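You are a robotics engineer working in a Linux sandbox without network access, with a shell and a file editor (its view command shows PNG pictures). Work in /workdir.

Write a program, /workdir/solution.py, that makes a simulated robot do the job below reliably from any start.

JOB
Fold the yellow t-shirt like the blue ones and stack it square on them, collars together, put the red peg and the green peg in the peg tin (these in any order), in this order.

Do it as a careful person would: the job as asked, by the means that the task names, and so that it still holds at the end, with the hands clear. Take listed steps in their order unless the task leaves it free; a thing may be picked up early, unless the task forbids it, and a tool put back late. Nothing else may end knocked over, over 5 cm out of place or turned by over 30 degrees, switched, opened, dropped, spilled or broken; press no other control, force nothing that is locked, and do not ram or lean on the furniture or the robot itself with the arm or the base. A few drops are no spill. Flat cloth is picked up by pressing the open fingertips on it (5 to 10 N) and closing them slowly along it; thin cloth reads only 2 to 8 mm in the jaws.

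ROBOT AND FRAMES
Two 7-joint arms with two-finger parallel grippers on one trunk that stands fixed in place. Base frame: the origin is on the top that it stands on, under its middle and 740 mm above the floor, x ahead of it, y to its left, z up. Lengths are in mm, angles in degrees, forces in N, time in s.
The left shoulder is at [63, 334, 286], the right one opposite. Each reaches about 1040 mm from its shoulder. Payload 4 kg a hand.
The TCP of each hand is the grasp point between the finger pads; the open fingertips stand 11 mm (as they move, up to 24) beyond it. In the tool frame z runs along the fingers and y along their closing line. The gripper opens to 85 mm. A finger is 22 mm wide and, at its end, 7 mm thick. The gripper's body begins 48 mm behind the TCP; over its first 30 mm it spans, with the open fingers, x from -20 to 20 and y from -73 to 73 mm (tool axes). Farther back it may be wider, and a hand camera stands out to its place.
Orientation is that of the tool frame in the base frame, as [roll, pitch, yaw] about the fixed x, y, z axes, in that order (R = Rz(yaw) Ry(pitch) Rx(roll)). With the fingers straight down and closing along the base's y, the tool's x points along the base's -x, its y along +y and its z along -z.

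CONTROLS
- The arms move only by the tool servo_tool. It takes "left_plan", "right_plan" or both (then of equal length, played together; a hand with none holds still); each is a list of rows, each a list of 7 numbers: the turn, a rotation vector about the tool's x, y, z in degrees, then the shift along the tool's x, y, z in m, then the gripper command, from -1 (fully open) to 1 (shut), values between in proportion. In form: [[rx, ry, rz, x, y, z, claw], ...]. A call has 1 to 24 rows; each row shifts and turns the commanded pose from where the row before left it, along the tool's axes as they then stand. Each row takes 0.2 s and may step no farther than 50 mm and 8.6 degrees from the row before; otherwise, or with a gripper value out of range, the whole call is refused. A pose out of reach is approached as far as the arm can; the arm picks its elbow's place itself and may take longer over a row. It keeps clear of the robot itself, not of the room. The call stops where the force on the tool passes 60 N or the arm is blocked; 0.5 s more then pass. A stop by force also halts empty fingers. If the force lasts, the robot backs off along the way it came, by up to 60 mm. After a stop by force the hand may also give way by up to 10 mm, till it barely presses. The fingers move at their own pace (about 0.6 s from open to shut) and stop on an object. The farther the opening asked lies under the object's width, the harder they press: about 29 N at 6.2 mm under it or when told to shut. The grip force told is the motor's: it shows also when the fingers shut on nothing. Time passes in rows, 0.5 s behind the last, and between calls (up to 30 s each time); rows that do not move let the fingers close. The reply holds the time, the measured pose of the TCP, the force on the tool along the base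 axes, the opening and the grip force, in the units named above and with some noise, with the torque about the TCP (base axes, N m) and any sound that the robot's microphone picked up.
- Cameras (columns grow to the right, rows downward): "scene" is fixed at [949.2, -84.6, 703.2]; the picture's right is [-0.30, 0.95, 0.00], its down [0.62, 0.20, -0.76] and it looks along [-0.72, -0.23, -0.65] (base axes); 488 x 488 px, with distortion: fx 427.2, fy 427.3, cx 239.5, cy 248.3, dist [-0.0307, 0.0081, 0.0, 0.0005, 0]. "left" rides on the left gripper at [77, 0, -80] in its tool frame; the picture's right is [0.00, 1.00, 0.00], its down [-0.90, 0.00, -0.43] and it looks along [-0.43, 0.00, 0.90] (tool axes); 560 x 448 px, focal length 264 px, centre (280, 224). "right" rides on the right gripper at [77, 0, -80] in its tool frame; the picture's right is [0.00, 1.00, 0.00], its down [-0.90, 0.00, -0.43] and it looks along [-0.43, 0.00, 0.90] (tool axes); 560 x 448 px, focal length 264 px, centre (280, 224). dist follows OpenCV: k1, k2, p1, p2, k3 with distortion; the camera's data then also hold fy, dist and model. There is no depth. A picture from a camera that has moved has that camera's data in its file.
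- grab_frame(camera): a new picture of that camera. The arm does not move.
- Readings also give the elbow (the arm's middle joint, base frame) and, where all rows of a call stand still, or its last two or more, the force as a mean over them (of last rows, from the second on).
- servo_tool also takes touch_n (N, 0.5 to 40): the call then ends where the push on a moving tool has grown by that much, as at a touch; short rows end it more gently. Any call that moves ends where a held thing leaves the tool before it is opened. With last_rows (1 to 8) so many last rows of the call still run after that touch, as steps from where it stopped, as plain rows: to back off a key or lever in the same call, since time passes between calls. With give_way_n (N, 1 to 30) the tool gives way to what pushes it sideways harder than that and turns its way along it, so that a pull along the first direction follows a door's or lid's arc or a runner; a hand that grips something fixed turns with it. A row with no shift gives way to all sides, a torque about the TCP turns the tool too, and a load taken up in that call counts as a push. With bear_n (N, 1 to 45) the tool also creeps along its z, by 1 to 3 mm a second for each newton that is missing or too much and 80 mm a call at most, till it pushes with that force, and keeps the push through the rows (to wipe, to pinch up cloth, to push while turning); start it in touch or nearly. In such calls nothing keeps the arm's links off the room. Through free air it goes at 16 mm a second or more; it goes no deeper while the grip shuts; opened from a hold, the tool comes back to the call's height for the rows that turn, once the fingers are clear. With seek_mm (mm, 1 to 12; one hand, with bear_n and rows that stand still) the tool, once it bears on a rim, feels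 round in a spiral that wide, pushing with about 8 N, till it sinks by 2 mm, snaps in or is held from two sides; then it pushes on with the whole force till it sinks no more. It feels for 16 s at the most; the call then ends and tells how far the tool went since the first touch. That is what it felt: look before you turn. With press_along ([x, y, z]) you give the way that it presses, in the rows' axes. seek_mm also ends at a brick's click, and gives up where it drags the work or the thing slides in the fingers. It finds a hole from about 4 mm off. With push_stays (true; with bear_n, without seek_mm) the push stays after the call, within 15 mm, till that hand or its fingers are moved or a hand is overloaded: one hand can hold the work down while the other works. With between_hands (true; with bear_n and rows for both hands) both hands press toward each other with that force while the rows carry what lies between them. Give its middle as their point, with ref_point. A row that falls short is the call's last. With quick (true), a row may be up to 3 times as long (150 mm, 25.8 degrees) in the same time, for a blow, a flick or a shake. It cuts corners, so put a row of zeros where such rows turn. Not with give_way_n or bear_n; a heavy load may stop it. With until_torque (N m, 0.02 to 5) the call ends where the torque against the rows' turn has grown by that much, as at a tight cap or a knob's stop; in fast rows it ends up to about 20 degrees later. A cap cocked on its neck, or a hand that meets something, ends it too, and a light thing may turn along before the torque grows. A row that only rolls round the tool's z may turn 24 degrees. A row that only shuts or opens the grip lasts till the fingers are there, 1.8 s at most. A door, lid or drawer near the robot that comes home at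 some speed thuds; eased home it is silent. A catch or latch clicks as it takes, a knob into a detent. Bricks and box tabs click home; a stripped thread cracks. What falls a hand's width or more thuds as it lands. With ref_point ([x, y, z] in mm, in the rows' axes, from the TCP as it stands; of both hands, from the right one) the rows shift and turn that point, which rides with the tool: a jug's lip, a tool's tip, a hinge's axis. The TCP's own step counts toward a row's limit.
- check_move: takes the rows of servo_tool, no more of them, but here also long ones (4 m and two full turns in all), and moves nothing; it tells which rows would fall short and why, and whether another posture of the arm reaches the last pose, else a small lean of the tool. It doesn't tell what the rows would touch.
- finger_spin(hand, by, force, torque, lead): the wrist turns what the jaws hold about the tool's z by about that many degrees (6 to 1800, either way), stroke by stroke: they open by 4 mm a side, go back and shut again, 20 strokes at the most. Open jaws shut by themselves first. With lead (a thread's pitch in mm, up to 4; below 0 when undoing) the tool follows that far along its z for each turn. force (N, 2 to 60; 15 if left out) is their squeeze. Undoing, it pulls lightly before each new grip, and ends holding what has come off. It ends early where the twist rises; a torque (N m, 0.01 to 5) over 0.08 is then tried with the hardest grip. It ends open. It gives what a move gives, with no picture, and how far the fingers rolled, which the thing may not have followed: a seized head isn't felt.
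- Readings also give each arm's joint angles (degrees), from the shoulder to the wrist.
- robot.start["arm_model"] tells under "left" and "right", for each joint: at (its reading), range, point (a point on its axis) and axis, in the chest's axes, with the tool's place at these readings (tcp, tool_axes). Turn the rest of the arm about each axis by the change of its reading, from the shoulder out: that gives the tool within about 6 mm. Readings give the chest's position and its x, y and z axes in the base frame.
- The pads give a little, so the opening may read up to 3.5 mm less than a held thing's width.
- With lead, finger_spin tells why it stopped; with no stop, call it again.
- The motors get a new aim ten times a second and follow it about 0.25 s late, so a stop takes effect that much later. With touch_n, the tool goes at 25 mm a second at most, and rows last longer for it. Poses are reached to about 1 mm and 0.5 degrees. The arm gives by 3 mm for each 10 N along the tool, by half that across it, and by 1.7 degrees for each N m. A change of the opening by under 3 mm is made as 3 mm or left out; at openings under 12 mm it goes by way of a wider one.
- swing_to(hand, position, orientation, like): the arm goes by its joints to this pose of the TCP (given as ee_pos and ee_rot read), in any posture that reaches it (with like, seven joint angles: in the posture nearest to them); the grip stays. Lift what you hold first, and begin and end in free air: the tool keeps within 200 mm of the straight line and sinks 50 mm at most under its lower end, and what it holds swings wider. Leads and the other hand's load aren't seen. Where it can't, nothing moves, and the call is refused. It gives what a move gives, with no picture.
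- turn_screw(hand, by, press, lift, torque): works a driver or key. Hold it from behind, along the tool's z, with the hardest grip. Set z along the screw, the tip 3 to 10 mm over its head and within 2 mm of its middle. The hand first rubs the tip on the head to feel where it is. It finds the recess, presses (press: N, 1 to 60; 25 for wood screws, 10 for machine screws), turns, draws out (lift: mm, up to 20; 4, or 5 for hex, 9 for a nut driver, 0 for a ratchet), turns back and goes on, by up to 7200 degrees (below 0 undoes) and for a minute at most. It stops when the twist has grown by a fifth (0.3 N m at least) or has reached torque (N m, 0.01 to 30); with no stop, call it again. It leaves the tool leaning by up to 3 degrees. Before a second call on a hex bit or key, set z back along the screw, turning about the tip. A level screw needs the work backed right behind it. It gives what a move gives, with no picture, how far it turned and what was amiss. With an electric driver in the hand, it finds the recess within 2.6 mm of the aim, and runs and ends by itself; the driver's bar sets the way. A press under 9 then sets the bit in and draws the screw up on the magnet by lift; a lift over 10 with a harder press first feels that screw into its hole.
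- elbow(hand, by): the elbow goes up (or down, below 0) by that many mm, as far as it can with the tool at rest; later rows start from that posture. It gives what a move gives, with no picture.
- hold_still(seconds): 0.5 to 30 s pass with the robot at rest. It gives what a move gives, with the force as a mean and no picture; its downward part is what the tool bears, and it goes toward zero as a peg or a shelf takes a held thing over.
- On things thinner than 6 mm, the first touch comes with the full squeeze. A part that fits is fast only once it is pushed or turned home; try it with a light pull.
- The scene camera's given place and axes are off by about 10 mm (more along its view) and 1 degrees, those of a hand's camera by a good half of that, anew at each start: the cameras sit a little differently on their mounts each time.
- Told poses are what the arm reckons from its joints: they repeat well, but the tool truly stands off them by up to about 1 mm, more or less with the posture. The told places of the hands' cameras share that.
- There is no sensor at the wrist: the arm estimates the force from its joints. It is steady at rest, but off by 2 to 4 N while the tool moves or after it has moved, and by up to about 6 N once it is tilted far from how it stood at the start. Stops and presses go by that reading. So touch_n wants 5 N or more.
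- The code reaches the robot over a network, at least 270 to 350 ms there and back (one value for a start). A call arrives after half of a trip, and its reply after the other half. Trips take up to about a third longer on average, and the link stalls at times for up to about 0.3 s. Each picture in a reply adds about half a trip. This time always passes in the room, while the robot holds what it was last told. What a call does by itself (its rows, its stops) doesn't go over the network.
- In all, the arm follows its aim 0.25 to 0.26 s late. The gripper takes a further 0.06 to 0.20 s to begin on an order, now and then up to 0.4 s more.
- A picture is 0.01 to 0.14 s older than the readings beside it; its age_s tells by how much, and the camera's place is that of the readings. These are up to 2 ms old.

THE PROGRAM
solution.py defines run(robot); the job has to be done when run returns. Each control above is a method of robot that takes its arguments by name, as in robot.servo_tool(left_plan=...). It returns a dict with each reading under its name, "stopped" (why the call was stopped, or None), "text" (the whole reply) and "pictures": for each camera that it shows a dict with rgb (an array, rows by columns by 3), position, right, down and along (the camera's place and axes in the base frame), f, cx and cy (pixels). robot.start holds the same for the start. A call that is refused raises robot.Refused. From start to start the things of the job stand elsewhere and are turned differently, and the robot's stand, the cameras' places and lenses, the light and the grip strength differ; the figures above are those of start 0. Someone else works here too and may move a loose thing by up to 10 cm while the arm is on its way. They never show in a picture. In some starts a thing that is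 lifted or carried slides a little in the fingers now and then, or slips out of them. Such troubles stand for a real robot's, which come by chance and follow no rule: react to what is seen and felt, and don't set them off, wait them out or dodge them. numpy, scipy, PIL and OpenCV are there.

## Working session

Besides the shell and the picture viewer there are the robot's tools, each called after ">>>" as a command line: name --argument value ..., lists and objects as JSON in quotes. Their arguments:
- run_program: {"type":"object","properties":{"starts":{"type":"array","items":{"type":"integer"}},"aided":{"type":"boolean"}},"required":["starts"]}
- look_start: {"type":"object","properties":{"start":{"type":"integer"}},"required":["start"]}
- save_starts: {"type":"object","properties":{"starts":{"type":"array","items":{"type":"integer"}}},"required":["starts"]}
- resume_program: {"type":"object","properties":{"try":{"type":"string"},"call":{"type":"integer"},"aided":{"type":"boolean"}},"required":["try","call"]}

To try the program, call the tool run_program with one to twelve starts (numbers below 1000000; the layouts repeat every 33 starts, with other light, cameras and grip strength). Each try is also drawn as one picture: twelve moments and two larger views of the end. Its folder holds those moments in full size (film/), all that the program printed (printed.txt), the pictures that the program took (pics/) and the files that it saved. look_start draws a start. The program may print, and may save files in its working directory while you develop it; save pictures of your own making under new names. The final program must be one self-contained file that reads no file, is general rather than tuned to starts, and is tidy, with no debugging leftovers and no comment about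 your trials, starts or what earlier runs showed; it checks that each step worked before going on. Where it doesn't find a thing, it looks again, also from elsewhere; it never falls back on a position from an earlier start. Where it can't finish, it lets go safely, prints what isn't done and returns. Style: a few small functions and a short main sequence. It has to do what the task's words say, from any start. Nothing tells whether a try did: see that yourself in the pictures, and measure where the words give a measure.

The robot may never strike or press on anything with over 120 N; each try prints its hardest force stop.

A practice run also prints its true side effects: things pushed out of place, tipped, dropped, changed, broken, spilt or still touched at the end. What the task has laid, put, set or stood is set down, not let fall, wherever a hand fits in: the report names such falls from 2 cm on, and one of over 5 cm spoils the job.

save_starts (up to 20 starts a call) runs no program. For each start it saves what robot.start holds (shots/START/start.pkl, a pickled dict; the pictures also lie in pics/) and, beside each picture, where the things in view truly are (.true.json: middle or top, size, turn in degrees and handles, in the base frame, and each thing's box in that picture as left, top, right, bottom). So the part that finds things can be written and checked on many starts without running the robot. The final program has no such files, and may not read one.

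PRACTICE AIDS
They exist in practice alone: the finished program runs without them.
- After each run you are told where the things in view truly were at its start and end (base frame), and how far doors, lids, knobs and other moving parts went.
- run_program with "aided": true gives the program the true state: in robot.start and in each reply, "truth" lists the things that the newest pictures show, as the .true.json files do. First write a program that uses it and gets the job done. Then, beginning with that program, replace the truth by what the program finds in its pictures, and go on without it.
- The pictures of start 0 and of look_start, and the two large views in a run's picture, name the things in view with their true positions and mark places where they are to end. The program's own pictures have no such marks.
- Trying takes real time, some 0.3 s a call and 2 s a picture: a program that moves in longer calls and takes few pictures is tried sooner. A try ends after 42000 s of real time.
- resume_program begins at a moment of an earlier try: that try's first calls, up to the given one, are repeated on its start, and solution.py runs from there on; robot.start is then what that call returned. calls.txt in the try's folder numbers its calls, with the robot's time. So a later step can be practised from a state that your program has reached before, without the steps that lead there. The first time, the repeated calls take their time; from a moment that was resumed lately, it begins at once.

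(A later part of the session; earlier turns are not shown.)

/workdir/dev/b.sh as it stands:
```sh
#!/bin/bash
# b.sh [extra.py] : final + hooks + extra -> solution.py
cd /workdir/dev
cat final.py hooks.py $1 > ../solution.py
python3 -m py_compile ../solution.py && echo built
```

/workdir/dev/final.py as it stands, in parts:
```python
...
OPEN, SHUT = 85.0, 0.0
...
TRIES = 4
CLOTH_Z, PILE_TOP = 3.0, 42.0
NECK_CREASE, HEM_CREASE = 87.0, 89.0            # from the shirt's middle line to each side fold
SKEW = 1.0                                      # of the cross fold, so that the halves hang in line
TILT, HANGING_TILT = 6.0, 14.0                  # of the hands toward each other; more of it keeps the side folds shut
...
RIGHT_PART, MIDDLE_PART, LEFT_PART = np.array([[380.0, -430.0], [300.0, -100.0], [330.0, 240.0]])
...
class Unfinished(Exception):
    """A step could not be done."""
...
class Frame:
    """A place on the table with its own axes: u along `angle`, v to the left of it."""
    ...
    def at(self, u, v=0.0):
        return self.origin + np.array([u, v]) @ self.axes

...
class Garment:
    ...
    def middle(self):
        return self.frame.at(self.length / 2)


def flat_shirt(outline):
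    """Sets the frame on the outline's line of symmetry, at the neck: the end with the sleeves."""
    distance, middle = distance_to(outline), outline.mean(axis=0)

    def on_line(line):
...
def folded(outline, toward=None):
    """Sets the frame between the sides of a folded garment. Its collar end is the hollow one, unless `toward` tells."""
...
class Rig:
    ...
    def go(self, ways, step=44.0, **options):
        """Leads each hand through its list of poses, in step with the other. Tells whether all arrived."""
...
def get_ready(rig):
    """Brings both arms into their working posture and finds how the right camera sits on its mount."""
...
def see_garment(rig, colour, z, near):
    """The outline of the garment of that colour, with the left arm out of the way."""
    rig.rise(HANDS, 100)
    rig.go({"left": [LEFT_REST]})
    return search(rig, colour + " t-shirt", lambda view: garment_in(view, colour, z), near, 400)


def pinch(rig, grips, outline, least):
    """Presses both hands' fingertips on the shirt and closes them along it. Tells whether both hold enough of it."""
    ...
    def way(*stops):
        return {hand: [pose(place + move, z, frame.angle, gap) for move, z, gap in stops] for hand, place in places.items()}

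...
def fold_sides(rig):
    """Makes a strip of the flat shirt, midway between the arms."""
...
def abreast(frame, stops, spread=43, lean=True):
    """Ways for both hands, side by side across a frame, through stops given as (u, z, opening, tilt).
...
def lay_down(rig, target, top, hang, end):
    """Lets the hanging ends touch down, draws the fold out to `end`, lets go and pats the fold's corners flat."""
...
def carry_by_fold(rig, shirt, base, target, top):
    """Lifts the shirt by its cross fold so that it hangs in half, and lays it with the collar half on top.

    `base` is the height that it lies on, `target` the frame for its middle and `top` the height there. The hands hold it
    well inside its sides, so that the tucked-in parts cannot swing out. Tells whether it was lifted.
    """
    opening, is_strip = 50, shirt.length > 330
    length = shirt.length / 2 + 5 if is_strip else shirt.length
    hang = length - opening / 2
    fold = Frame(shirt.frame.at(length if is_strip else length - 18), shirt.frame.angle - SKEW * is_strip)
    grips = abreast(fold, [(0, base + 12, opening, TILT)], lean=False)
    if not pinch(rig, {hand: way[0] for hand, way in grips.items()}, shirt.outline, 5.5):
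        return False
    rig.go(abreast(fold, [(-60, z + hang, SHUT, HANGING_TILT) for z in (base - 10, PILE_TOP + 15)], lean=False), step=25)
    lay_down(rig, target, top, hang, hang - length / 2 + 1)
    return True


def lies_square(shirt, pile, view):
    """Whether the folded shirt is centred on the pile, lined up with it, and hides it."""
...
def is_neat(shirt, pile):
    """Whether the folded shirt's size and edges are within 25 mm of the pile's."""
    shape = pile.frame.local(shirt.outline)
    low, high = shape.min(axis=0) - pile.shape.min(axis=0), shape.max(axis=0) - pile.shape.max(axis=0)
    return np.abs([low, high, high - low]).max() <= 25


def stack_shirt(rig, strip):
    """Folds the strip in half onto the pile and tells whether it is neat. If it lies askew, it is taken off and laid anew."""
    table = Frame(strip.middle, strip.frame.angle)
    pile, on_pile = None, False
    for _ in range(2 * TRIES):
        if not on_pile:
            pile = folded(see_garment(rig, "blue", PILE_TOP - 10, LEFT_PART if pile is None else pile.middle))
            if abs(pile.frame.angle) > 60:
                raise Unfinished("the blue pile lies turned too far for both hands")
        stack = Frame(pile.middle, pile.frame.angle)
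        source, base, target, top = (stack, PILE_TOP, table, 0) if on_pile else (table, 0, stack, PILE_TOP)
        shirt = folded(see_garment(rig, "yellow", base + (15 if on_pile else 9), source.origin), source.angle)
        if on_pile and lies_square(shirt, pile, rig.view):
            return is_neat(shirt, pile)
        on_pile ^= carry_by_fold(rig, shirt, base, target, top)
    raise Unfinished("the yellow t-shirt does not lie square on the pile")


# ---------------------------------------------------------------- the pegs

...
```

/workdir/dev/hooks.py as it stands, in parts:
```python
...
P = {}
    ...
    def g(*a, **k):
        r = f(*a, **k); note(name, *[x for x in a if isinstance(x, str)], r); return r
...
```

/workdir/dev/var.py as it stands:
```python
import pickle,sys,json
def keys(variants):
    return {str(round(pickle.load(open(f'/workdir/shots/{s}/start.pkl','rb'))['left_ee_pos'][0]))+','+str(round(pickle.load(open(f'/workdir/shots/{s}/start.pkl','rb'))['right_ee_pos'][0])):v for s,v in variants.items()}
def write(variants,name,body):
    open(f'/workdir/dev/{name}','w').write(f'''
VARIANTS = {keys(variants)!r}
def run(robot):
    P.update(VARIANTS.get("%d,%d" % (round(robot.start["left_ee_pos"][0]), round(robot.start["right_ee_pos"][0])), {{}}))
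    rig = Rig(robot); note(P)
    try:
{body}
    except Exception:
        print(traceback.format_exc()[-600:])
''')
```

```bash
cd /workdir; sed -n 318,460p dev/final.py
```

```text
    ridges = np.minimum(cv2.morphologyEx(light, cv2.MORPH_TOPHAT, np.ones((7, 7), np.uint8)), 0.25)
    ridges = cv2.GaussianBlur((ridges * view.shows(view.to_pixels(grid, TIN_HEIGHT))).astype(np.float32), (0, 0), 1.0)
    guesses = []
    for angle in np.arange(-90, 90, 4.0):
        score = 1.0
        for side in rim_points(0):
            kernel = np.zeros((81, 81), np.float32)
            np.add.at(kernel, tuple(np.round(Frame(40, angle).placed(side / cell)).astype(int).T), 1)
            score = score * np.maximum(cv2.filter2D(ridges, -1, kernel, borderType=cv2.BORDER_CONSTANT), 0)
        guesses.append((score.max(), *grid.reshape(-1, 2)[score.argmax()], angle))
    return fit_rim(view, np.array(sorted(guesses, reverse=True))[:4, 1:])


# ---------------------------------------------------------------- moving

FINGERS_DOWN = Rotation.from_euler("x", 180, degrees=True)


def pose(place, z, facing, opening=OPEN, roll=0.0, pitch=0.0):
    """Fingertips at that place and height, pointing down; `facing` is the side that the hand's camera is on."""
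    return np.array([*place, z, facing, roll, pitch, opening], float)


def changed(goal, z=None, opening=None):
    return np.r_[goal[:2], goal[2] if z is None else z, goal[3:6], goal[6] if opening is None else opening]


def tool(goal):
    """The TCP's position and rotation for a pose."""
    rotation = Rotation.from_euler("ZXY", goal[3:6], degrees=True) * FINGERS_DOWN
    return goal[:3] - rotation.apply([0, 0, TIP]), rotation


def claw(opening):
    return float(1 - 2 * opening / OPEN)


class Rig:
    """The robot with its newest readings and picture, moved by poses instead of rows."""

    def __init__(self, robot):
        self.robot, self.state, self.view = robot, robot.start, None
        self.opening = dict.fromkeys(HANDS, OPEN)
        self.mount = np.zeros(6)

    def here(self, hand):
        rotation = Rotation.from_euler("xyz", self.state[hand + "_ee_rot"], degrees=True)
        return np.r_[self.state[hand + "_ee_pos"] + rotation.apply([0, 0, TIP]),
                     (rotation * FINGERS_DOWN).as_euler("ZXY", degrees=True), self.opening[hand]]

    def holds(self, hands, least, most=OPEN):
        return all(self.opening[hand] == SHUT and least < self.state[hand + "_width"] < most for hand in hands)

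    def swing(self, hand, goal):
        """Goes to a pose by the joints, into the elbow-up posture with the wrist in the middle of its range."""
        position, rotation = tool(goal)
        side = 1 if hand == "left" else -1
        heading = bearing(position - self.robot.start["arm_model"][hand]["point"][0])
        like = [-side * heading, 20, 0, 90, 0, 70, side * (heading - goal[3])]
        try:
            self.state = self.robot.swing_to(hand=hand, position=position.tolist(), like=[float(q) for q in like],
                                             orientation=rotation.as_euler("xyz", degrees=True).tolist())
        except self.robot.Refused:
            return False
        return not self.state["stopped"]

    def rows(self, hand, poses):
        (position, rotation), rows = tool(self.here(hand)), []
        for goal in poses:
            place, turned = tool(goal)
            rows.append([*(rotation.inv() * turned).as_rotvec(degrees=True).tolist(),
                         *(rotation.inv().apply(place - position) / 1000).tolist(), claw(goal[6])])
            position, rotation = place, turned
        return rows

    def go(self, ways, step=44.0, **options):
        """Leads each hand through its list of poses, in step with the other. Tells whether all arrived."""
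        ways = {hand: np.array([self.here(hand), *way]) for hand, way in ways.items()}
        legs = np.diff(list(ways.values()), axis=1)
        counts = np.maximum(np.linalg.norm(legs[..., :3], axis=-1) / step, np.linalg.norm(legs[..., 3:6], axis=-1) / 7)
        counts = np.maximum(np.ceil(counts.max(axis=0)), 1).astype(int)
        paths = {hand: np.vstack([np.linspace(a, b, n + 1)[1:] for a, b, n in zip(way, way[1:], counts)])
                 for hand, way in ways.items()}
        for hand, path in paths.items():
            path[:, 6] = np.repeat(ways[hand][1:, 6], counts)
        for first in range(0, counts.sum(), 24):
            parts = {hand: path[first:first + 24] for hand, path in paths.items()}
            self.state = self.robot.servo_tool(**{hand + "_plan": self.rows(hand, parts[hand]) for hand in parts}, **options)
            self.opening.update({hand: part[-1, 6] for hand, part in parts.items()})
            miss = max(np.linalg.norm((self.here(hand) - part[-1])[:6] * [1, 1, 1, 10, 10, 10]) for hand, part in parts.items())
            if self.state["stopped"] or miss > 16:
                return False
        return True

    def grip(self, hands, openings, rub=0.0, **options):
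        """Sets the fingers to one opening after the other, with the hands at rest or rubbing to and fro."""
        rows = [[0, 0, 0, rub / 1000 * (-1) ** n, 0, 0, claw(opening)] for n, opening in enumerate(openings)]
        self.state = self.robot.servo_tool(**{hand + "_plan": rows for hand in hands}, **options)
        self.opening.update(dict.fromkeys(hands, openings[-1]))

    def rise(self, hands, z):
        """Straight up to at least that height."""
        low = [hand for hand in hands if self.here(hand)[2] < z - 3]
        if low:
            self.go({hand: [changed(self.here(hand), z)] for hand in low})

    def snap(self):
        self.view = View(self.robot.grab_frame(camera="right")["pictures"]["right"], self.mount)
        return self.view

    def look(self, goal):
        """The right hand's view from that pose; what it holds stays held."""
        self.rise(["right"], min(goal[2], 120))
        self.go({"right": [changed(goal, opening=SHUT if self.holds(["right"], 1.5) else OPEN)]})
        return self.snap()


LEFT_REST = pose((470, 520), 280, 0)


def station(place, height):
    """A pose from which the right camera sees the table round that place; far to the left it looks out sideways."""
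    if place[1] > 100:
        return pose(place - [0, height / 4], height * 0.75, 90, pitch=-15)
    return pose(place + [height / 8, 0], height, 0)


def search(rig, name, finder, near, height, first=()):
    """Looks at a place, then on all sides of it, then all over the table, until the finder sees the thing."""
    beside = np.array([[0, 0], [90, 0], [0, 90], [-90, 0], [0, -90]])
    parts = sorted((RIGHT_PART, MIDDLE_PART, LEFT_PART), key=lambda part: np.linalg.norm(part - near))
    places = [*(near + beside), *(part + shift for part in parts for shift in beside[:4])]
    for goal in [*first, *(station(place, height) for place in places)]:
        found = finder(rig.look(goal))
        if found is not None:
            return found
    raise Unfinished(f"the {name} was not found")


def let_go(rig):
    """Lowers whatever is held until it rests, opens the fingers and raises the hands."""
    holding = [hand for hand in HANDS if rig.holds([hand], 1.5)]
    if holding:
```

```bash
cd /workdir; cat dev/e11.py; cat dev/rb.sh; cat dev/r2t.py; cat dev/rx.py; cat dev/r1.py; cat dev/grid.py; ls runs | tail -30
```

```text
VARIANTS = {'542,458': {}, '376,421': {'tilt': 19}, '544,473': {}, '540,364': {}, '540,454': {'tilt': 19}, '539,428': {'redo': 1}, '376,413': {}, '376,442': {'tilt': 19}, '374,492': {}, '537,449': {}, '369,388': {'redo': 1}, '543,418': {'tilt': 19}}
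def run(robot):
    P.update(VARIANTS.get("%d,%d" % (round(robot.start["left_ee_pos"][0]), round(robot.start["right_ee_pos"][0])), {}))
    rig = Rig(robot); note(P)
    try:
        g = globals()
        g["HANGING_TILT"] = P.get("tilt", 14)
        get_ready(rig)
        if P.get("redo"):
            real, count = g["lies_square"], [0]
            def fake(*a):
                count[0] += 1
                return real(*a) and count[0] > 1
            g["lies_square"] = fake
        print("neat", stack_shirt(rig, fold_sides(rig)))

    except Exception:
        print(traceback.format_exc()[-600:])
#!/bin/bash
cd /workdir/dev; sed "s/@@/$2/" $1 > rx.py; ./b.sh rx.py; date


def run(robot):
    P.update(@@)
    note(P)
    rig = Rig(robot)
    rig.mount = np.array([-0.74, 0.468, -0.263, 0.094, -1.099, -7.809])
    rig.opening = dict.fromkeys(HANDS, SHUT)
    strip = Frame(np.array([91.4, -80.2]), 5.1); pile = Frame(np.array([294.0, 238.3]), 6.8)
    target = Frame(pile.at(110), pile.angle); top = PILE_TOP
    opening = 50; length = fold = 228.0; hang = length - 25; high, low = PILE_TOP + hang + 15, top + 14
    end = length / 2 - 26; begin = end - hang - P.get("drag", 15)
    source = Frame(strip.at(fold), strip.angle - 2)
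    def way(frame, *stops, v=43, twist=0):
        return {hand: [pose(frame.at(u, v * side), z, frame.angle + (90 + twist) * side, gap,
                            side * leans * np.clip(0.15 * (430 - frame.at(u)[0]), 0, 45), pitch) for u, z, gap, leans, pitch in stops]
                for hand, side in zip(HANDS, (1, -1))}
    p0, p1, p2, p3 = P["pitch"]
    rig.go(way(source, (-60, hang - 10, SHUT, False, p0), (-60, high, SHUT, False, p0)), step=25)
    rig.go(way(target, (begin, high, SHUT, True, p1)), step=22)
    rig.go(way(target, (begin, top + hang - 4, SHUT, True, p1), (begin * 0.65 + end * 0.35, (top + hang - 4) * 0.65 + low * 0.35, SHUT, True, p2), (end, low, SHUT, True, p3), twist=P.get("twist", 0)), step=22)
    rig.go(way(target, *[s + (p3,) for s in ((end + 4, low, 20, True), (end + 8, low, 36, True), (end + 8, low, 36, True),
               (end + 18, low + 35, 36, True), (end + 18, low + 80, 36, True))]), step=30)
    shirt = folded(see_garment(rig, "yellow", 51, target.origin), target.angle)
    note("lies_square")


def run(robot):
    P.update(pitch=(18,18,12,0))
    note(P)
    rig = Rig(robot)
    rig.mount = np.array([-0.74, 0.468, -0.263, 0.094, -1.099, -7.809])
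    rig.opening = dict.fromkeys(HANDS, SHUT)
    strip = Frame(np.array([91.4, -80.2]), 5.1); pile = Frame(np.array([294.0, 238.3]), 6.8)
    target = Frame(pile.at(110), pile.angle); top = PILE_TOP
    opening = 50; length = fold = 228.0; hang = length - 25; high, low = PILE_TOP + hang + 15, top + 14
    end = length / 2 - 26; begin = end - hang - P.get("drag", 15)
    source = Frame(strip.at(fold), strip.angle - 2)
    def way(frame, *stops, v=43, twist=0):
        return {hand: [pose(frame.at(u, v * side), z, frame.angle + (90 + twist) * side, gap,
                            side * leans * np.clip(0.15 * (430 - frame.at(u)[0]), 0, 45), pitch) for u, z, gap, leans, pitch in stops]
                for hand, side in zip(HANDS, (1, -1))}
    p0, p1, p2, p3 = P["pitch"]
    rig.go(way(source, (-60, hang - 10, SHUT, False, p0), (-60, high, SHUT, False, p0)), step=25)
    rig.go(way(target, (begin, high, SHUT, True, p1)), step=22)
    rig.go(way(target, (begin, top + hang - 4, SHUT, True, p1), (begin * 0.65 + end * 0.35, (top + hang - 4) * 0.65 + low * 0.35, SHUT, True, p2), (end, low, SHUT, True, p3), twist=P.get("twist", 0)), step=22)
    rig.go(way(target, *[s + (p3,) for s in ((end + 4, low, 20, True), (end + 8, low, 36, True), (end + 8, low, 36, True),
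               (end + 18, low + 35, 36, True), (end + 18, low + 80, 36, True))]), step=30)
    shirt = folded(see_garment(rig, "yellow", 51, target.origin), target.angle)
    note("lies_square")


def run(robot):
    rig = Rig(robot)
    rig.mount = np.array([-0.74, 0.468, -0.263, 0.094, -1.099, -7.809])
    rig.opening = dict.fromkeys(HANDS, SHUT)
    strip = Frame(np.array([91.4, -80.2]), 5.1); pile = Frame(np.array([294.0, 238.3]), 6.8)
    target = Frame(pile.at(110), pile.angle); top = PILE_TOP
    opening = 50; length = fold = 228.0; hang = length - 25; high, low = PILE_TOP + hang + 15, top + 14
    end = length / 2 - 26; begin = end - hang - 15
    source = Frame(strip.at(fold), strip.angle - 2)
    def way(frame, *stops, pitch=6, v=43, twist=0):
        return {hand: [pose(frame.at(u, v * side), z, frame.angle + (90 + twist) * side, gap,
                            side * leans * np.clip(0.15 * (430 - frame.at(u)[0]), 0, 45), pitch) for u, z, gap, leans in stops]
                for hand, side in zip(HANDS, (1, -1))}
    def pics(tag):
        note(tag, hands(rig))
        for cam in ("scene", "right", "left"): _grab(rig, cam)
    rig.go(way(source, (-40, 130, SHUT, False)), step=25); pics("half")
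    rig.go(way(source, (-60, hang - 10, SHUT, False)), step=25); pics("tips")
    rig.go(way(source, (-60, high, SHUT, False)), step=25); pics("hang")
    rig.go(way(source, (-60, high, SHUT, False), pitch=18), step=25); pics("pitch18")
    rig.go(way(source, (-60, high, SHUT, False), pitch=-6), step=25); pics("pitch-6")
    rig.go(way(source, (-60, high, SHUT, False), twist=18), step=25); pics("twist18")
    rig.go(way(source, (-60, high, SHUT, False), twist=-18), step=25); pics("twist-18")
    rig.go(way(source, (-60, high, SHUT, False), v=35), step=25); pics("v35")
import sys,glob,pickle,cv2,numpy as np
# grid.py cols scale globs...
cols=int(sys.argv[1]); s=float(sys.argv[2]); W,H=int(560*s),int(448*s); ims=[]
for g in sys.argv[3:]:
    for f in sorted(glob.glob(g)):
        im=np.ascontiguousarray(pickle.load(open(f,'rb'))['pic']['rgb'][...,::-1]) if f.endswith('pkl') else cv2.imread(f)
        k=min(W/im.shape[1],H/im.shape[0]); im=cv2.resize(im,None,fx=k,fy=k,interpolation=cv2.INTER_CUBIC if k>1 else cv2.INTER_AREA)
        o=np.zeros((H,W,3),np.uint8); o[:im.shape[0],:im.shape[1]]=im[:H,:W]
        cv2.putText(o,f[5:-4].replace('start','').replace('shot_',''),(4,16),0,0.5,(0,0,255),2); ims.append(o)
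while len(ims)%cols: ims.append(np.zeros((H,W,3),np.uint8))
cv2.imwrite('/tmp/a.png',np.vstack([np.hstack(ims[i:i+cols]) for i in range(0,len(ims),cols)]))
013_start4
013_start5
013_start9
014_start0
014_start1
014_start12
014_start13
014_start15
014_start16
014_start17
014_start18
014_start19
014_start4
014_start5
014_start9
015_start13
016_start13
017_start13
018_start0
018_start1
018_start12
018_start13
018_start15
018_start16
018_start17
018_start18
018_start19
018_start4
018_start5
018_start9
```

```bash
cd /workdir/dev; cp final.py old/final_018.py; python3 - <<'EOF'
s=open('final.py').read()
a=s.index('def stack_shirt(rig, strip):'); b=s.index('# ---------------------------------------------------------------- the pegs')
new='''def move_shirt(rig, source, base, target, top):
    """Carries the shirt that lies near `source` to `target`, with a new look before each attempt to lift it."""
    for _ in range(TRIES):
        shirt = folded(see_garment(rig, "yellow", base + 9, source.origin), source.angle)
        if carry_by_fold(rig, shirt, base, target, top):
            return
    raise Unfinished("the yellow t-shirt could not be lifted")


def put_on_pile(rig, table, near):
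    """Moves the shirt from its place on the table onto the pile, and gives both as they are seen."""
    pile = folded(see_garment(rig, "blue", PILE_TOP - 10, near))
    if abs(pile.frame.angle) > 60:
        raise Unfinished("the blue pile lies turned too far for both hands")
    move_shirt(rig, table, 0, pile.centred, PILE_TOP)
    return folded(see_garment(rig, "yellow", PILE_TOP + 15, pile.middle), pile.frame.angle), pile


def stack_shirt(rig, strip):
    """Folds the strip in half onto the pile and tells whether it is neat. If it lies askew, it is taken off and laid anew."""
    shirt, pile = put_on_pile(rig, strip.centred, LEFT_PART)
    if not lies_square(shirt, pile, rig.view):
        move_shirt(rig, shirt.centred, PILE_TOP, strip.centred, 0)
        shirt, pile = put_on_pile(rig, strip.centred, pile.middle)
        if not lies_square(shirt, pile, rig.view):
            raise Unfinished("the yellow t-shirt does not lie square on the pile")
    return is_neat(shirt, pile)


'''
s=s[:a]+new+s[b:]
s=s.replace('''        return self.frame.at(self.length / 2)

''','''        return self.frame.at(self.length / 2)

    @property
    def centred(self):
        return Frame(self.middle, self.frame.angle)

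''',1)
s=s.replace("NECK_CREASE, HEM_CREASE = 87.0, 89.0","NECK_CREASE, HEM_CREASE = 88.0, 90.0").replace("SKEW = 1.0 ","SKEW = 0.7 ")
s=s.replace("hang - length / 2 + 1)","hang - length / 2)")
open('final.py','w').write(s)
EOF
diff old/final_018.py final.py | head -90
python3 - <<'EOF'
import sys; sys.path.insert(0,'/workdir/dev')
import var
V={0:{'op':30,'in':8},1:{'op':30,'in':4},4:{'op':36,'in':6},5:{'op':24,'in':6},9:{'op':30,'in':8},12:{'op':30,'in':4},13:{'op':44,'in':4},15:{'op':30,'in':14},16:{'op':24,'in':6},17:{'op':36,'in':6},18:{'op':44,'in':4},19:{'op':30,'in':14}}
var.write(V,'e12.py','''        g = globals()
        get_ready(rig)
        real, count = g["lies_square"], [0]
        def fake(*a):
            count[0] += 1
            return real(*a) and count[0] > 1
        g["lies_square"] = fake
        def carry(rig, shirt, base, target, top):
            is_strip = shirt.length > 330
            opening = 50 if is_strip else P["op"]
            length = shirt.length / 2 + 5 if is_strip else shirt.length
            hang = length - 25 if is_strip else length - P["in"] - 7
            fold = Frame(shirt.frame.at(length if is_strip else length - P["in"]), shirt.frame.angle - SKEW * is_strip)
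            grips = abreast(fold, [(0, base + 12, opening, TILT)], lean=False)
            if not pinch(rig, {hand: way[0] for hand, way in grips.items()}, shirt.outline, 5.5):
                return False
            rig.go(abreast(fold, [(-60, z + hang, SHUT, HANGING_TILT) for z in (base - 10, PILE_TOP + 15)], lean=False), step=25)
            lay_down(rig, target, top, hang, hang - length / 2)
            return True
        g["carry_by_fold"] = carry
        print("neat", stack_shirt(rig, fold_sides(rig)))
''')
EOF
./b.sh e12.py
```

```text
19,20c19,20
< NECK_CREASE, HEM_CREASE = 87.0, 89.0            # from the shirt's middle line to each side fold
< SKEW = 1.0                                      # of the cross fold, so that the halves hang in line
---
> NECK_CREASE, HEM_CREASE = 88.0, 90.0            # from the shirt's middle line to each side fold
> SKEW = 0.7                                      # of the cross fold, so that the halves hang in line
208a209,212
>     @property
>     def centred(self):
>         return Frame(self.middle, self.frame.angle)
> 
603c607
<     lay_down(rig, target, top, hang, hang - length / 2 + 1)
---
>     lay_down(rig, target, top, hang, hang - length / 2)
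622a627,644
> def move_shirt(rig, source, base, target, top):
>     """Carries the shirt that lies near `source` to `target`, with a new look before each attempt to lift it."""
>     for _ in range(TRIES):
>         shirt = folded(see_garment(rig, "yellow", base + 9, source.origin), source.angle)
>         if carry_by_fold(rig, shirt, base, target, top):
>             return
>     raise Unfinished("the yellow t-shirt could not be lifted")
> 
> 
> def put_on_pile(rig, table, near):
>     """Moves the shirt from its place on the table onto the pile, and gives both as they are seen."""
>     pile = folded(see_garment(rig, "blue", PILE_TOP - 10, near))
>     if abs(pile.frame.angle) > 60:
>         raise Unfinished("the blue pile lies turned too far for both hands")
>     move_shirt(rig, table, 0, pile.centred, PILE_TOP)
>     return folded(see_garment(rig, "yellow", PILE_TOP + 15, pile.middle), pile.frame.angle), pile
> 
> 
625,638c647,653
<     table = Frame(strip.middle, strip.frame.angle)
<     pile, on_pile = None, False
<     for _ in range(2 * TRIES):
<         if not on_pile:
<             pile = folded(see_garment(rig, "blue", PILE_TOP - 10, LEFT_PART if pile is None else pile.middle))
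<             if abs(pile.frame.angle) > 60:
<                 raise Unfinished("the blue pile lies turned too far for both hands")
<         stack = Frame(pile.middle, pile.frame.angle)
<         source, base, target, top = (stack, PILE_TOP, table, 0) if on_pile else (table, 0, stack, PILE_TOP)
<         shirt = folded(see_garment(rig, "yellow", base + (15 if on_pile else 9), source.origin), source.angle)
<         if on_pile and lies_square(shirt, pile, rig.view):
<             return is_neat(shirt, pile)
<         on_pile ^= carry_by_fold(rig, shirt, base, target, top)
<     raise Unfinished("the yellow t-shirt does not lie square on the pile")
---
>     shirt, pile = put_on_pile(rig, strip.centred, LEFT_PART)
>     if not lies_square(shirt, pile, rig.view):
>         move_shirt(rig, shirt.centred, PILE_TOP, strip.centred, 0)
>         shirt, pile = put_on_pile(rig, strip.centred, pile.middle)
>         if not lies_square(shirt, pile, rig.view):
>             raise Unfinished("the yellow t-shirt does not lie square on the pile")
>     return is_neat(shirt, pile)
built
```

>>> run_program --starts '[0,1,4,5,9,12,13,15,16,17,18,19]' --aided true

```text
start 0: the program ran to its end; ended at 368 s after 138 calls; force stops 0; side effects: child tee is still touched; picture: runs/019_start0/film.png
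truly, at the start (base frame, mm): yellow t-shirt middle [289.0, -125.0, 2.0], its own corners (two of the hem, then the upper outer ends) [[532.0, -275.0, 2.0], [508.0, 57.0, 2.0], [157.0, 118.0, 3.0], [192.0, -385.0, 3.0]], the middle of its top edge [86.0, -140.0, 2.0], 100% lying open; red peg middle [462.0, -472.0, 8.0], turned 28.0 degrees; peg tin top [330.0, -475.0, 4.0], turned 90.0 degrees; green peg middle [480.0, -378.0, 8.0], turned -173.0 degrees; peg tin middle [330.0, -475.0, 20.0], turned 90.0 degrees
truly, at the end (base frame, mm): yellow t-shirt middle [315.0, -68.0, 13.0], its own corners (two of the hem, then the upper outer ends) [[251.0, -105.0, 7.0], [227.0, 12.0, 7.0], [250.0, -63.0, 6.0], [251.0, -40.0, 25.0]], the middle of its top edge [225.0, -61.0, 7.0], 28% lying open; red peg middle [462.0, -472.0, 8.0], turned 28.0 degrees; peg tin top [330.0, -475.0, 4.0], turned 90.0 degrees; green peg middle [480.0, -378.0, 8.0], turned -173.0 degrees; folded blue t-shirt middle [372.0, 228.0, 10.0], turned 89.0 degrees; folded blue t-shirt middle [371.0, 232.0, 31.0], turned 92.0 degrees; peg tin middle [330.0, -475.0, 20.0], turned 90.0 degrees
print("neat", stack_shirt(rig, fold_sides(rig)))
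                  ~~~~~~~~~~~^^^^^^^^^^^^^^^^^^^^^^
  File "solution.py", line 650, in stack_shirt
    shirt, pile = put_on_pile(rig, strip.centred, pile.middle)
                  ~~~~~~~~~~~^^^^^^^^^^^^^^^^^^^^^^^^^^^^^^^^^
  File "solution.py", line 641, in put_on_pile
    move_shirt(rig, table, 0, pile.centred, PILE_TOP)
    ~~~~~~~~~~^^^^^^^^^^^^^^^^^^^^^^^^^^^^^^^^^^^^^^^
  File "solution.py", line 633, in move_shirt
    raise Unfinished("the yellow t-shirt could not be lifted")
<run_path>.Unfinished: the yellow t-shirt could not be lifted

start 1: the program ran to its end; ended at 344 s after 129 calls; force stops 0; side effects: none; picture: runs/019_start1/film.png
truly, at the start (base frame, mm): yellow t-shirt middle [289.0, -125.0, 2.0], its own corners (two of the hem, then the upper outer ends) [[532.0, -275.0, 2.0], [508.0, 57.0, 2.0], [157.0, 118.0, 3.0], [192.0, -385.0, 3.0]], the middle of its top edge [86.0, -140.0, 2.0], 100% lying open; red peg middle [390.0, -378.0, 8.0], turned 159.0 degrees; peg tin top [330.0, -475.0, 4.0], turned 90.0 degrees; green peg middle [480.0, -509.0, 8.0], turned -26.0 degrees; peg tin middle [330.0, -475.0, 20.0], turned 90.0 degrees; folded blue t-shirt middle [359.0, 251.0, 31.0], turned 102.0 degrees
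truly, at the end (base frame, mm): yellow t-shirt middle [346.0, 250.0, 54.0], its own corners (two of the hem, then the upper outer ends) [[214.0, 196.0, 54.0], [255.0, 224.0, 46.0], [247.0, 335.0, 45.0], [312.0, 154.0, 44.0]], the middle of its top edge [285.0, 202.0, 63.0], 31% lying open; red peg middle [390.0, -378.0, 8.0], turned 159.0 degrees; peg tin top [330.0, -475.0, 4.0], turned 90.0 degrees; green peg middle [480.0, -509.0, 8.0], turned -26.0 degrees; folded blue t-shirt middle [335.0, 256.0, 31.0], turned 96.0 degrees; dark tray middle [345.0, 500.0, 13.0], turned 90.0 degrees; folded blue t-shirt middle [353.0, 241.0, 10.0], turned 98.0 degrees
Traceback (most recent call last):
  File "solution.py", line 861, in run
    print("neat", stack_shirt(rig, fold_sides(rig)))
                  ~~~~~~~~~~~^^^^^^^^^^^^^^^^^^^^^^
  File "solution.py", line 652, in stack_shirt
    raise Unfinished("the yellow t-shirt does not lie square on the pile")
<run_path>.Unfinished: the yellow t-shirt does not lie square on the pile

start 4: the program ran to its end; ended at 307 s after 111 calls; force stops 0; side effects: child tee is still touched; picture: runs/019_start4/film.png
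truly, at the start (base frame, mm): yellow t-shirt middle [289.0, -125.0, 2.0], its own corners (two of the hem, then the upper outer ends) [[532.0, -275.0, 2.0], [508.0, 57.0, 2.0], [157.0, 118.0, 3.0], [192.0, -385.0, 3.0]], the middle of its top edge [86.0, -140.0, 2.0], 100% lying open; red peg middle [434.0, -402.0, 8.0], turned 89.0 degrees; peg tin top [330.0, -475.0, 4.0], turned 90.0 degrees; green peg middle [528.0, -463.0, 8.0], turned 56.0 degrees; peg tin middle [330.0, -475.0, 20.0], turned 90.0 degrees; folded blue t-shirt middle [381.0, 244.0, 31.0], turned 75.0 degrees; folded blue t-shirt middle [382.0, 241.0, 10.0], turned 72.0 degrees
truly, at the end (base frame, mm): yellow t-shirt middle [397.0, 241.0, 54.0], its own corners (two of the hem, then the upper outer ends) [[281.0, 234.0, 50.0], [297.0, 281.0, 49.0], [345.0, 254.0, 48.0], [388.0, 310.0, 55.0]], the middle of its top edge [301.0, 277.0, 57.0], 25% lying open; red peg middle [434.0, -402.0, 8.0], turned 89.0 degrees; peg tin top [330.0, -475.0, 4.0], turned 90.0 degrees; green peg middle [528.0, -463.0, 8.0], turned 56.0 degrees; folded blue t-shirt middle [382.0, 244.0, 31.0], turned 74.0 degrees; folded blue t-shirt middle [383.0, 241.0, 10.0], turned 72.0 degrees; dark tray middle [345.0, 500.0, 13.0], turned 90.0 degrees
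Traceback (most recent call last):
  File "solution.py", line 861, in run
    print("neat", stack_shirt(rig, fold_sides(rig)))
                  ~~~~~~~~~~~^^^^^^^^^^^^^^^^^^^^^^
  File "solution.py", line 649, in stack_shirt
    move_shirt(rig, shirt.centred, PILE_TOP, strip.centred, 0)
    ~~~~~~~~~~^^^^^^^^^^^^^^^^^^^^^^^^^^^^^^^^^^^^^^^^^^^^^^^^
  File "solution.py", line 633, in move_shirt
    raise Unfinished("the yellow t-shirt could not be lifted")
<run_path>.Unfinished: the yellow t-shirt could not be lifted

start 5: the program ran to its end; ended at 284 s after 109 calls; force stops 0; side effects: child tee is still touched; picture: runs/019_start5/film.png
truly, at the start (base frame, mm): yellow t-shirt middle [301.0, -146.0, 2.0], its own corners (two of the hem, then the upper outer ends) [[547.0, -290.0, 2.0], [516.0, 42.0, 2.0], [163.0, 95.0, 3.0], [211.0, -408.0, 3.0]], the middle of its top edge [99.0, -165.0, 2.0], 100% lying open; red peg middle [457.0, -383.0, 8.0], turned 108.0 degrees; peg tin top [330.0, -475.0, 4.0], turned 90.0 degrees; green peg middle [514.0, -483.0, 8.0], turned -97.0 degrees; peg tin middle [330.0, -475.0, 20.0], turned 90.0 degrees; folded blue t-shirt middle [262.0, 252.0, 31.0], turned 87.0 degrees; folded blue t-shirt middle [264.0, 251.0, 10.0], turned 85.0 degrees
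truly, at the end (base frame, mm): yellow t-shirt middle [276.0, 246.0, 55.0], its own corners (two of the hem, then the upper outer ends) [[161.0, 212.0, 51.0], [173.0, 271.0, 50.0], [227.0, 261.0, 50.0], [253.0, 302.0, 55.0]], the middle of its top edge [173.0, 244.0, 56.0], 26% lying open; red peg middle [457.0, -383.0, 8.0], turned 108.0 degrees; peg tin top [330.0, -475.0, 4.0], turned 90.0 degrees; green peg middle [514.0, -483.0, 8.0], turned -97.0 degrees; folded blue t-shirt middle [263.0, 252.0, 31.0], turned 88.0 degrees; folded blue t-shirt middle [264.0, 251.0, 10.0], turned 85.0 degrees; dark tray middle [345.0, 500.0, 13.0], turned 90.0 degrees
Traceback (most recent call last):
  File "solution.py", line 861, in run
    print("neat", stack_shirt(rig, fold_sides(rig)))
                  ~~~~~~~~~~~^^^^^^^^^^^^^^^^^^^^^^
  File "solution.py", line 649, in stack_shirt
    move_shirt(rig, shirt.centred, PILE_TOP, strip.centred, 0)
    ~~~~~~~~~~^^^^^^^^^^^^^^^^^^^^^^^^^^^^^^^^^^^^^^^^^^^^^^^^
  File "solution.py", line 633, in move_shirt
    raise Unfinished("the yellow t-shirt could not be lifted")
<run_path>.Unfinished: the yellow t-shirt could not be lifted

start 9: the program ran to its end; ended at 341 s after 126 calls; force stops 0; side effects: child tee is still touched; picture: runs/019_start9/film.png
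truly, at the start (base frame, mm): yellow t-shirt middle [289.0, -125.0, 2.0], its own corners (two of the hem, then the upper outer ends) [[532.0, -275.0, 2.0], [508.0, 57.0, 2.0], [157.0, 118.0, 3.0], [192.0, -385.0, 3.0]], the middle of its top edge [86.0, -140.0, 2.0], 100% lying open; red peg middle [446.0, -514.0, 8.0], turned -62.0 degrees; peg tin top [330.0, -475.0, 4.0], turned 90.0 degrees; green peg middle [435.0, -340.0, 8.0], turned -164.0 degrees; peg tin middle [330.0, -475.0, 20.0], turned 90.0 degrees
truly, at the end (base frame, mm): yellow t-shirt middle [308.0, -59.0, 13.0], its own corners (two of the hem, then the upper outer ends) [[202.0, -115.0, 13.0], [199.0, -33.0, 5.0], [271.0, -60.0, 5.0], [249.0, -24.0, 20.0]], the middle of its top edge [204.0, -41.0, 9.0], 26% lying open; red peg middle [446.0, -514.0, 8.0], turned -62.0 degrees; peg tin top [330.0, -475.0, 4.0], turned 90.0 degrees; green peg middle [435.0, -340.0, 8.0], turned -164.0 degrees; folded blue t-shirt middle [318.0, 257.0, 10.0], turned 94.0 degrees; folded blue t-shirt middle [318.0, 265.0, 31.0], turned 97.0 degrees; peg tin middle [330.0, -475.0, 20.0], turned 90.0 degrees
print("neat", stack_shirt(rig, fold_sides(rig)))
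                  ~~~~~~~~~~~^^^^^^^^^^^^^^^^^^^^^^
  File "solution.py", line 650, in stack_shirt
    shirt, pile = put_on_pile(rig, strip.centred, pile.middle)
                  ~~~~~~~~~~~^^^^^^^^^^^^^^^^^^^^^^^^^^^^^^^^^
  File "solution.py", line 641, in put_on_pile
    move_shirt(rig, table, 0, pile.centred, PILE_TOP)
    ~~~~~~~~~~^^^^^^^^^^^^^^^^^^^^^^^^^^^^^^^^^^^^^^^
  File "solution.py", line 633, in move_shirt
    raise Unfinished("the yellow t-shirt could not be lifted")
<run_path>.Unfinished: the yellow t-shirt could not be lifted

start 12: the program ran to its end; ended at 297 s after 110 calls; force stops 0; side effects: child tee is still touched; picture: runs/019_start12/film.png
truly, at the start (base frame, mm): yellow t-shirt middle [289.0, -125.0, 2.0], its own corners (two of the hem, then the upper outer ends) [[532.0, -275.0, 2.0], [508.0, 57.0, 2.0], [157.0, 118.0, 3.0], [192.0, -385.0, 3.0]], the middle of its top edge [86.0, -140.0, 2.0], 100% lying open; red peg middle [490.0, -487.0, 8.0], turned 180.0 degrees; peg tin top [330.0, -475.0, 4.0], turned 90.0 degrees; green peg middle [463.0, -415.0, 8.0], turned -42.0 degrees; peg tin middle [330.0, -475.0, 20.0], turned 90.0 degrees; folded blue t-shirt middle [376.0, 254.0, 31.0], turned 86.0 degrees; folded blue t-shirt middle [378.0, 255.0, 10.0], turned 83.0 degrees
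truly, at the end (base frame, mm): yellow t-shirt middle [389.0, 256.0, 56.0], its own corners (two of the hem, then the upper outer ends) [[289.0, 239.0, 53.0], [280.0, 277.0, 49.0], [340.0, 258.0, 51.0], [361.0, 316.0, 55.0]], the middle of its top edge [295.0, 272.0, 59.0], 25% lying open; red peg middle [490.0, -487.0, 8.0], turned 180.0 degrees; peg tin top [330.0, -475.0, 4.0], turned 90.0 degrees; green peg middle [463.0, -415.0, 8.0], turned -42.0 degrees; folded blue t-shirt middle [378.0, 255.0, 31.0], turned 86.0 degrees; folded blue t-shirt middle [378.0, 255.0, 10.0], turned 83.0 degrees; dark tray middle [345.0, 500.0, 13.0], turned 90.0 degrees
Traceback (most recent call last):
  File "solution.py", line 861, in run
    print("neat", stack_shirt(rig, fold_sides(rig)))
                  ~~~~~~~~~~~^^^^^^^^^^^^^^^^^^^^^^
  File "solution.py", line 649, in stack_shirt
    move_shirt(rig, shirt.centred, PILE_TOP, strip.centred, 0)
    ~~~~~~~~~~^^^^^^^^^^^^^^^^^^^^^^^^^^^^^^^^^^^^^^^^^^^^^^^^
  File "solution.py", line 633, in move_shirt
    raise Unfinished("the yellow t-shirt could not be lifted")
<run_path>.Unfinished: the yellow t-shirt could not be lifted

start 13: the program ran to its end; ended at 217 s after 77 calls; force stops 0; side effects: none; picture: runs/019_start13/film.png
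truly, at the start (base frame, mm): yellow t-shirt middle [289.0, -125.0, 2.0], its own corners (two of the hem, then the upper outer ends) [[532.0, -275.0, 2.0], [508.0, 57.0, 2.0], [157.0, 118.0, 3.0], [192.0, -385.0, 3.0]], the middle of its top edge [86.0, -140.0, 2.0], 100% lying open; red peg middle [508.0, -496.0, 8.0], turned -128.0 degrees; peg tin top [330.0, -475.0, 4.0], turned 90.0 degrees; green peg middle [490.0, -300.0, 8.0], turned 175.0 degrees; peg tin middle [330.0, -475.0, 20.0], turned 90.0 degrees; folded blue t-shirt middle [402.0, 252.0, 31.0], turned 97.0 degrees; folded blue t-shirt middle [402.0, 245.0, 10.0], turned 94.0 degrees
truly, at the end (base frame, mm): yellow t-shirt middle [412.0, 251.0, 55.0], its own corners (two of the hem, then the upper outer ends) [[315.0, 206.0, 46.0], [317.0, 255.0, 46.0], [366.0, 241.0, 47.0], [371.0, 306.0, 62.0]], the middle of its top edge [305.0, 237.0, 43.0], 27% lying open; red peg middle [508.0, -496.0, 8.0], turned -128.0 degrees; peg tin top [330.0, -475.0, 4.0], turned 90.0 degrees; green peg middle [490.0, -300.0, 8.0], turned 175.0 degrees; folded blue t-shirt middle [402.0, 252.0, 31.0], turned 97.0 degrees; folded blue t-shirt middle [402.0, 245.0, 10.0], turned 94.0 degrees; dark tray middle [345.0, 500.0, 13.0], turned 90.0 degrees
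Traceback (most recent call last):
  File "solution.py", line 861, in run
    print("neat", stack_shirt(rig, fold_sides(rig)))
                  ~~~~~~~~~~~^^^^^^^^^^^^^^^^^^^^^^
  File "solution.py", line 649, in stack_shirt
    move_shirt(rig, shirt.centred, PILE_TOP, strip.centred, 0)
    ~~~~~~~~~~^^^^^^^^^^^^^^^^^^^^^^^^^^^^^^^^^^^^^^^^^^^^^^^^
  File "solution.py", line 633, in move_shirt
    raise Unfinished("the yellow t-shirt could not be lifted")
<run_path>.Unfinished: the yellow t-shirt could not be lifted

start 15: the program ran to its end; ended at 433 s after 164 calls; force stops 0; side effects: none; picture: runs/019_start15/film.png
truly, at the start (base frame, mm): yellow t-shirt middle [289.0, -125.0, 2.0], its own corners (two of the hem, then the upper outer ends) [[532.0, -275.0, 2.0], [508.0, 57.0, 2.0], [157.0, 118.0, 3.0], [192.0, -385.0, 3.0]], the middle of its top edge [86.0, -140.0, 2.0], 100% lying open; red peg middle [468.0, -477.0, 8.0], turned -5.0 degrees; peg tin top [330.0, -475.0, 4.0], turned 90.0 degrees; green peg middle [376.0, -406.0, 8.0], turned 174.0 degrees; peg tin middle [330.0, -475.0, 20.0], turned 90.0 degrees
truly, at the end (base frame, mm): yellow t-shirt middle [325.0, 231.0, 56.0], its own corners (two of the hem, then the upper outer ends) [[237.0, 194.0, 53.0], [267.0, 183.0, 49.0], [257.0, 294.0, 43.0], [283.0, 234.0, 72.0]], the middle of its top edge [259.0, 234.0, 80.0], 26% lying open; red peg middle [468.0, -477.0, 8.0], turned -5.0 degrees; peg tin top [330.0, -475.0, 4.0], turned 90.0 degrees; green peg middle [376.0, -406.0, 8.0], turned 174.0 degrees; folded blue t-shirt middle [325.0, 240.0, 31.0], turned 83.0 degrees; dark tray middle [345.0, 500.0, 13.0], turned 90.0 degrees; folded blue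 t-shirt middle [326.0, 242.0, 10.0], turned 80.0 degrees
Traceback (most recent call last):
  File "solution.py", line 861, in run
    print("neat", stack_shirt(rig, fold_sides(rig)))
                  ~~~~~~~~~~~^^^^^^^^^^^^^^^^^^^^^^
  File "solution.py", line 652, in stack_shirt
    raise Unfinished("the yellow t-shirt does not lie square on the pile")
<run_path>.Unfinished: the yellow t-shirt does not lie square on the pile

start 16: the program ran to its end; ended at 295 s after 110 calls; force stops 0; side effects: child tee is still touched; picture: runs/019_start16/film.png
truly, at the start (base frame, mm): yellow t-shirt middle [289.0, -125.0, 2.0], its own corners (two of the hem, then the upper outer ends) [[532.0, -275.0, 2.0], [508.0, 57.0, 2.0], [157.0, 118.0, 3.0], [192.0, -385.0, 3.0]], the middle of its top edge [86.0, -140.0, 2.0], 100% lying open; red peg middle [426.0, -388.0, 8.0], turned 81.0 degrees; peg tin top [330.0, -475.0, 4.0], turned 90.0 degrees; green peg middle [459.0, -497.0, 8.0], turned -18.0 degrees; peg tin middle [330.0, -475.0, 20.0], turned 90.0 degrees; folded blue t-shirt middle [353.0, 247.0, 31.0], turned 96.0 degrees; folded blue t-shirt middle [353.0, 240.0, 10.0], turned 94.0 degrees
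truly, at the end (base frame, mm): yellow t-shirt middle [365.0, 249.0, 54.0], its own corners (two of the hem, then the upper outer ends) [[264.0, 225.0, 59.0], [250.0, 257.0, 56.0], [313.0, 246.0, 54.0], [321.0, 304.0, 56.0]], the middle of its top edge [264.0, 230.0, 62.0], 25% lying open; red peg middle [426.0, -388.0, 8.0], turned 81.0 degrees; peg tin top [330.0, -475.0, 4.0], turned 90.0 degrees; green peg middle [459.0, -497.0, 8.0], turned -18.0 degrees; folded blue t-shirt middle [348.0, 247.0, 31.0], turned 96.0 degrees; folded blue t-shirt middle [346.0, 240.0, 10.0], turned 93.0 degrees; dark tray middle [345.0, 500.0, 13.0], turned 90.0 degrees
Traceback (most recent call last):
  File "solution.py", line 861, in run
    print("neat", stack_shirt(rig, fold_sides(rig)))
                  ~~~~~~~~~~~^^^^^^^^^^^^^^^^^^^^^^
  File "solution.py", line 649, in stack_shirt
    move_shirt(rig, shirt.centred, PILE_TOP, strip.centred, 0)
    ~~~~~~~~~~^^^^^^^^^^^^^^^^^^^^^^^^^^^^^^^^^^^^^^^^^^^^^^^^
  File "solution.py", line 633, in move_shirt
    raise Unfinished("the yellow t-shirt could not be lifted")
<run_path>.Unfinished: the yellow t-shirt could not be lifted

start 17: the program ran to its end; ended at 303 s after 116 calls; force stops 0; side effects: none; picture: runs/019_start17/film.png
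truly, at the start (base frame, mm): yellow t-shirt middle [289.0, -125.0, 2.0], its own corners (two of the hem, then the upper outer ends) [[532.0, -275.0, 2.0], [508.0, 57.0, 2.0], [157.0, 118.0, 3.0], [192.0, -385.0, 3.0]], the middle of its top edge [86.0, -140.0, 2.0], 100% lying open; red peg middle [474.0, -348.0, 8.0], turned 122.0 degrees; peg tin top [330.0, -475.0, 4.0], turned 90.0 degrees; green peg middle [444.0, -507.0, 8.0], turned 114.0 degrees; peg tin middle [330.0, -475.0, 20.0], turned 90.0 degrees; folded blue t-shirt middle [391.0, 247.0, 31.0], turned 89.0 degrees; folded blue t-shirt middle [393.0, 245.0, 10.0], turned 86.0 degrees
truly, at the end (base frame, mm): yellow t-shirt middle [395.0, 237.0, 54.0], its own corners (two of the hem, then the upper outer ends) [[285.0, 243.0, 58.0], [287.0, 244.0, 47.0], [354.0, 244.0, 57.0], [336.0, 262.0, 65.0]], the middle of its top edge [302.0, 256.0, 66.0], 28% lying open; red peg middle [474.0, -348.0, 8.0], turned 122.0 degrees; peg tin top [330.0, -475.0, 4.0], turned 90.0 degrees; green peg middle [444.0, -507.0, 8.0], turned 114.0 degrees; folded blue t-shirt middle [382.0, 250.0, 31.0], turned 87.0 degrees; dark tray middle [345.0, 500.0, 13.0], turned 90.0 degrees; folded blue t-shirt middle [383.0, 248.0, 10.0], turned 85.0 degrees
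neat False

start 18: the program ran to its end; ended at 398 s after 150 calls; force stops 0; side effects: none; picture: runs/019_start18/film.png
truly, at the start (base frame, mm): yellow t-shirt middle [289.0, -125.0, 2.0], its own corners (two of the hem, then the upper outer ends) [[532.0, -275.0, 2.0], [508.0, 57.0, 2.0], [157.0, 118.0, 3.0], [192.0, -385.0, 3.0]], the middle of its top edge [86.0, -140.0, 2.0], 100% lying open; red peg middle [469.0, -531.0, 8.0], turned 178.0 degrees; peg tin top [330.0, -475.0, 4.0], turned 90.0 degrees; green peg middle [465.0, -406.0, 8.0], turned 168.0 degrees; peg tin middle [330.0, -475.0, 20.0], turned 90.0 degrees; folded blue t-shirt middle [344.0, 235.0, 31.0], turned 93.0 degrees; folded blue t-shirt middle [345.0, 230.0, 10.0], turned 90.0 degrees
truly, at the end (base frame, mm): yellow t-shirt middle [353.0, 236.0, 56.0], its own corners (two of the hem, then the upper outer ends) [[262.0, 205.0, 64.0], [280.0, 259.0, 43.0], [261.0, 293.0, 51.0], [323.0, 252.0, 58.0]], the middle of its top edge [279.0, 182.0, 56.0], 29% lying open; red peg middle [469.0, -531.0, 8.0], turned 178.0 degrees; peg tin top [330.0, -475.0, 4.0], turned 90.0 degrees; green peg middle [465.0, -406.0, 8.0], turned 168.0 degrees; folded blue t-shirt middle [346.0, 235.0, 31.0], turned 93.0 degrees; dark tray middle [345.0, 500.0, 13.0], turned 90.0 degrees; folded blue t-shirt middle [345.0, 230.0, 10.0], turned 90.0 degrees
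neat False

start 19: the program ran to its end; ended at 296 s after 110 calls; force stops 0; side effects: child tee is still touched; picture: runs/019_start19/film.png
truly, at the start (base frame, mm): yellow t-shirt middle [289.0, -125.0, 2.0], its own corners (two of the hem, then the upper outer ends) [[532.0, -275.0, 2.0], [508.0, 57.0, 2.0], [157.0, 118.0, 3.0], [192.0, -385.0, 3.0]], the middle of its top edge [86.0, -140.0, 2.0], 100% lying open; red peg middle [496.0, -500.0, 8.0], turned 100.0 degrees; peg tin top [330.0, -475.0, 4.0], turned 90.0 degrees; green peg middle [446.0, -356.0, 8.0], turned 175.0 degrees; peg tin middle [330.0, -475.0, 20.0], turned 90.0 degrees; folded blue t-shirt middle [366.0, 258.0, 31.0], turned 96.0 degrees; folded blue t-shirt middle [366.0, 251.0, 10.0], turned 93.0 degrees
truly, at the end (base frame, mm): yellow t-shirt middle [385.0, 260.0, 54.0], its own corners (two of the hem, then the upper outer ends) [[279.0, 226.0, 50.0], [287.0, 269.0, 56.0], [340.0, 260.0, 56.0], [350.0, 313.0, 56.0]], the middle of its top edge [284.0, 247.0, 57.0], 25% lying open; red peg middle [496.0, -500.0, 8.0], turned 100.0 degrees; peg tin top [330.0, -475.0, 4.0], turned 90.0 degrees; green peg middle [446.0, -356.0, 8.0], turned 175.0 degrees; folded blue t-shirt middle [367.0, 258.0, 31.0], turned 96.0 degrees; folded blue t-shirt middle [366.0, 251.0, 10.0], turned 93.0 degrees; dark tray middle [345.0, 500.0, 13.0], turned 90.0 degrees
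Traceback (most recent call last):
  File "solution.py", line 861, in run
    print("neat", stack_shirt(rig, fold_sides(rig)))
                  ~~~~~~~~~~~^^^^^^^^^^^^^^^^^^^^^^
  File "solution.py", line 649, in stack_shirt
    move_shirt(rig, shirt.centred, PILE_TOP, strip.centred, 0)
    ~~~~~~~~~~^^^^^^^^^^^^^^^^^^^^^^^^^^^^^^^^^^^^^^^^^^^^^^^^
  File "solution.py", line 633, in move_shirt
    raise Unfinished("the yellow t-shirt could not be lifted")
<run_path>.Unfinished: the yellow t-shirt could not be lifted
```

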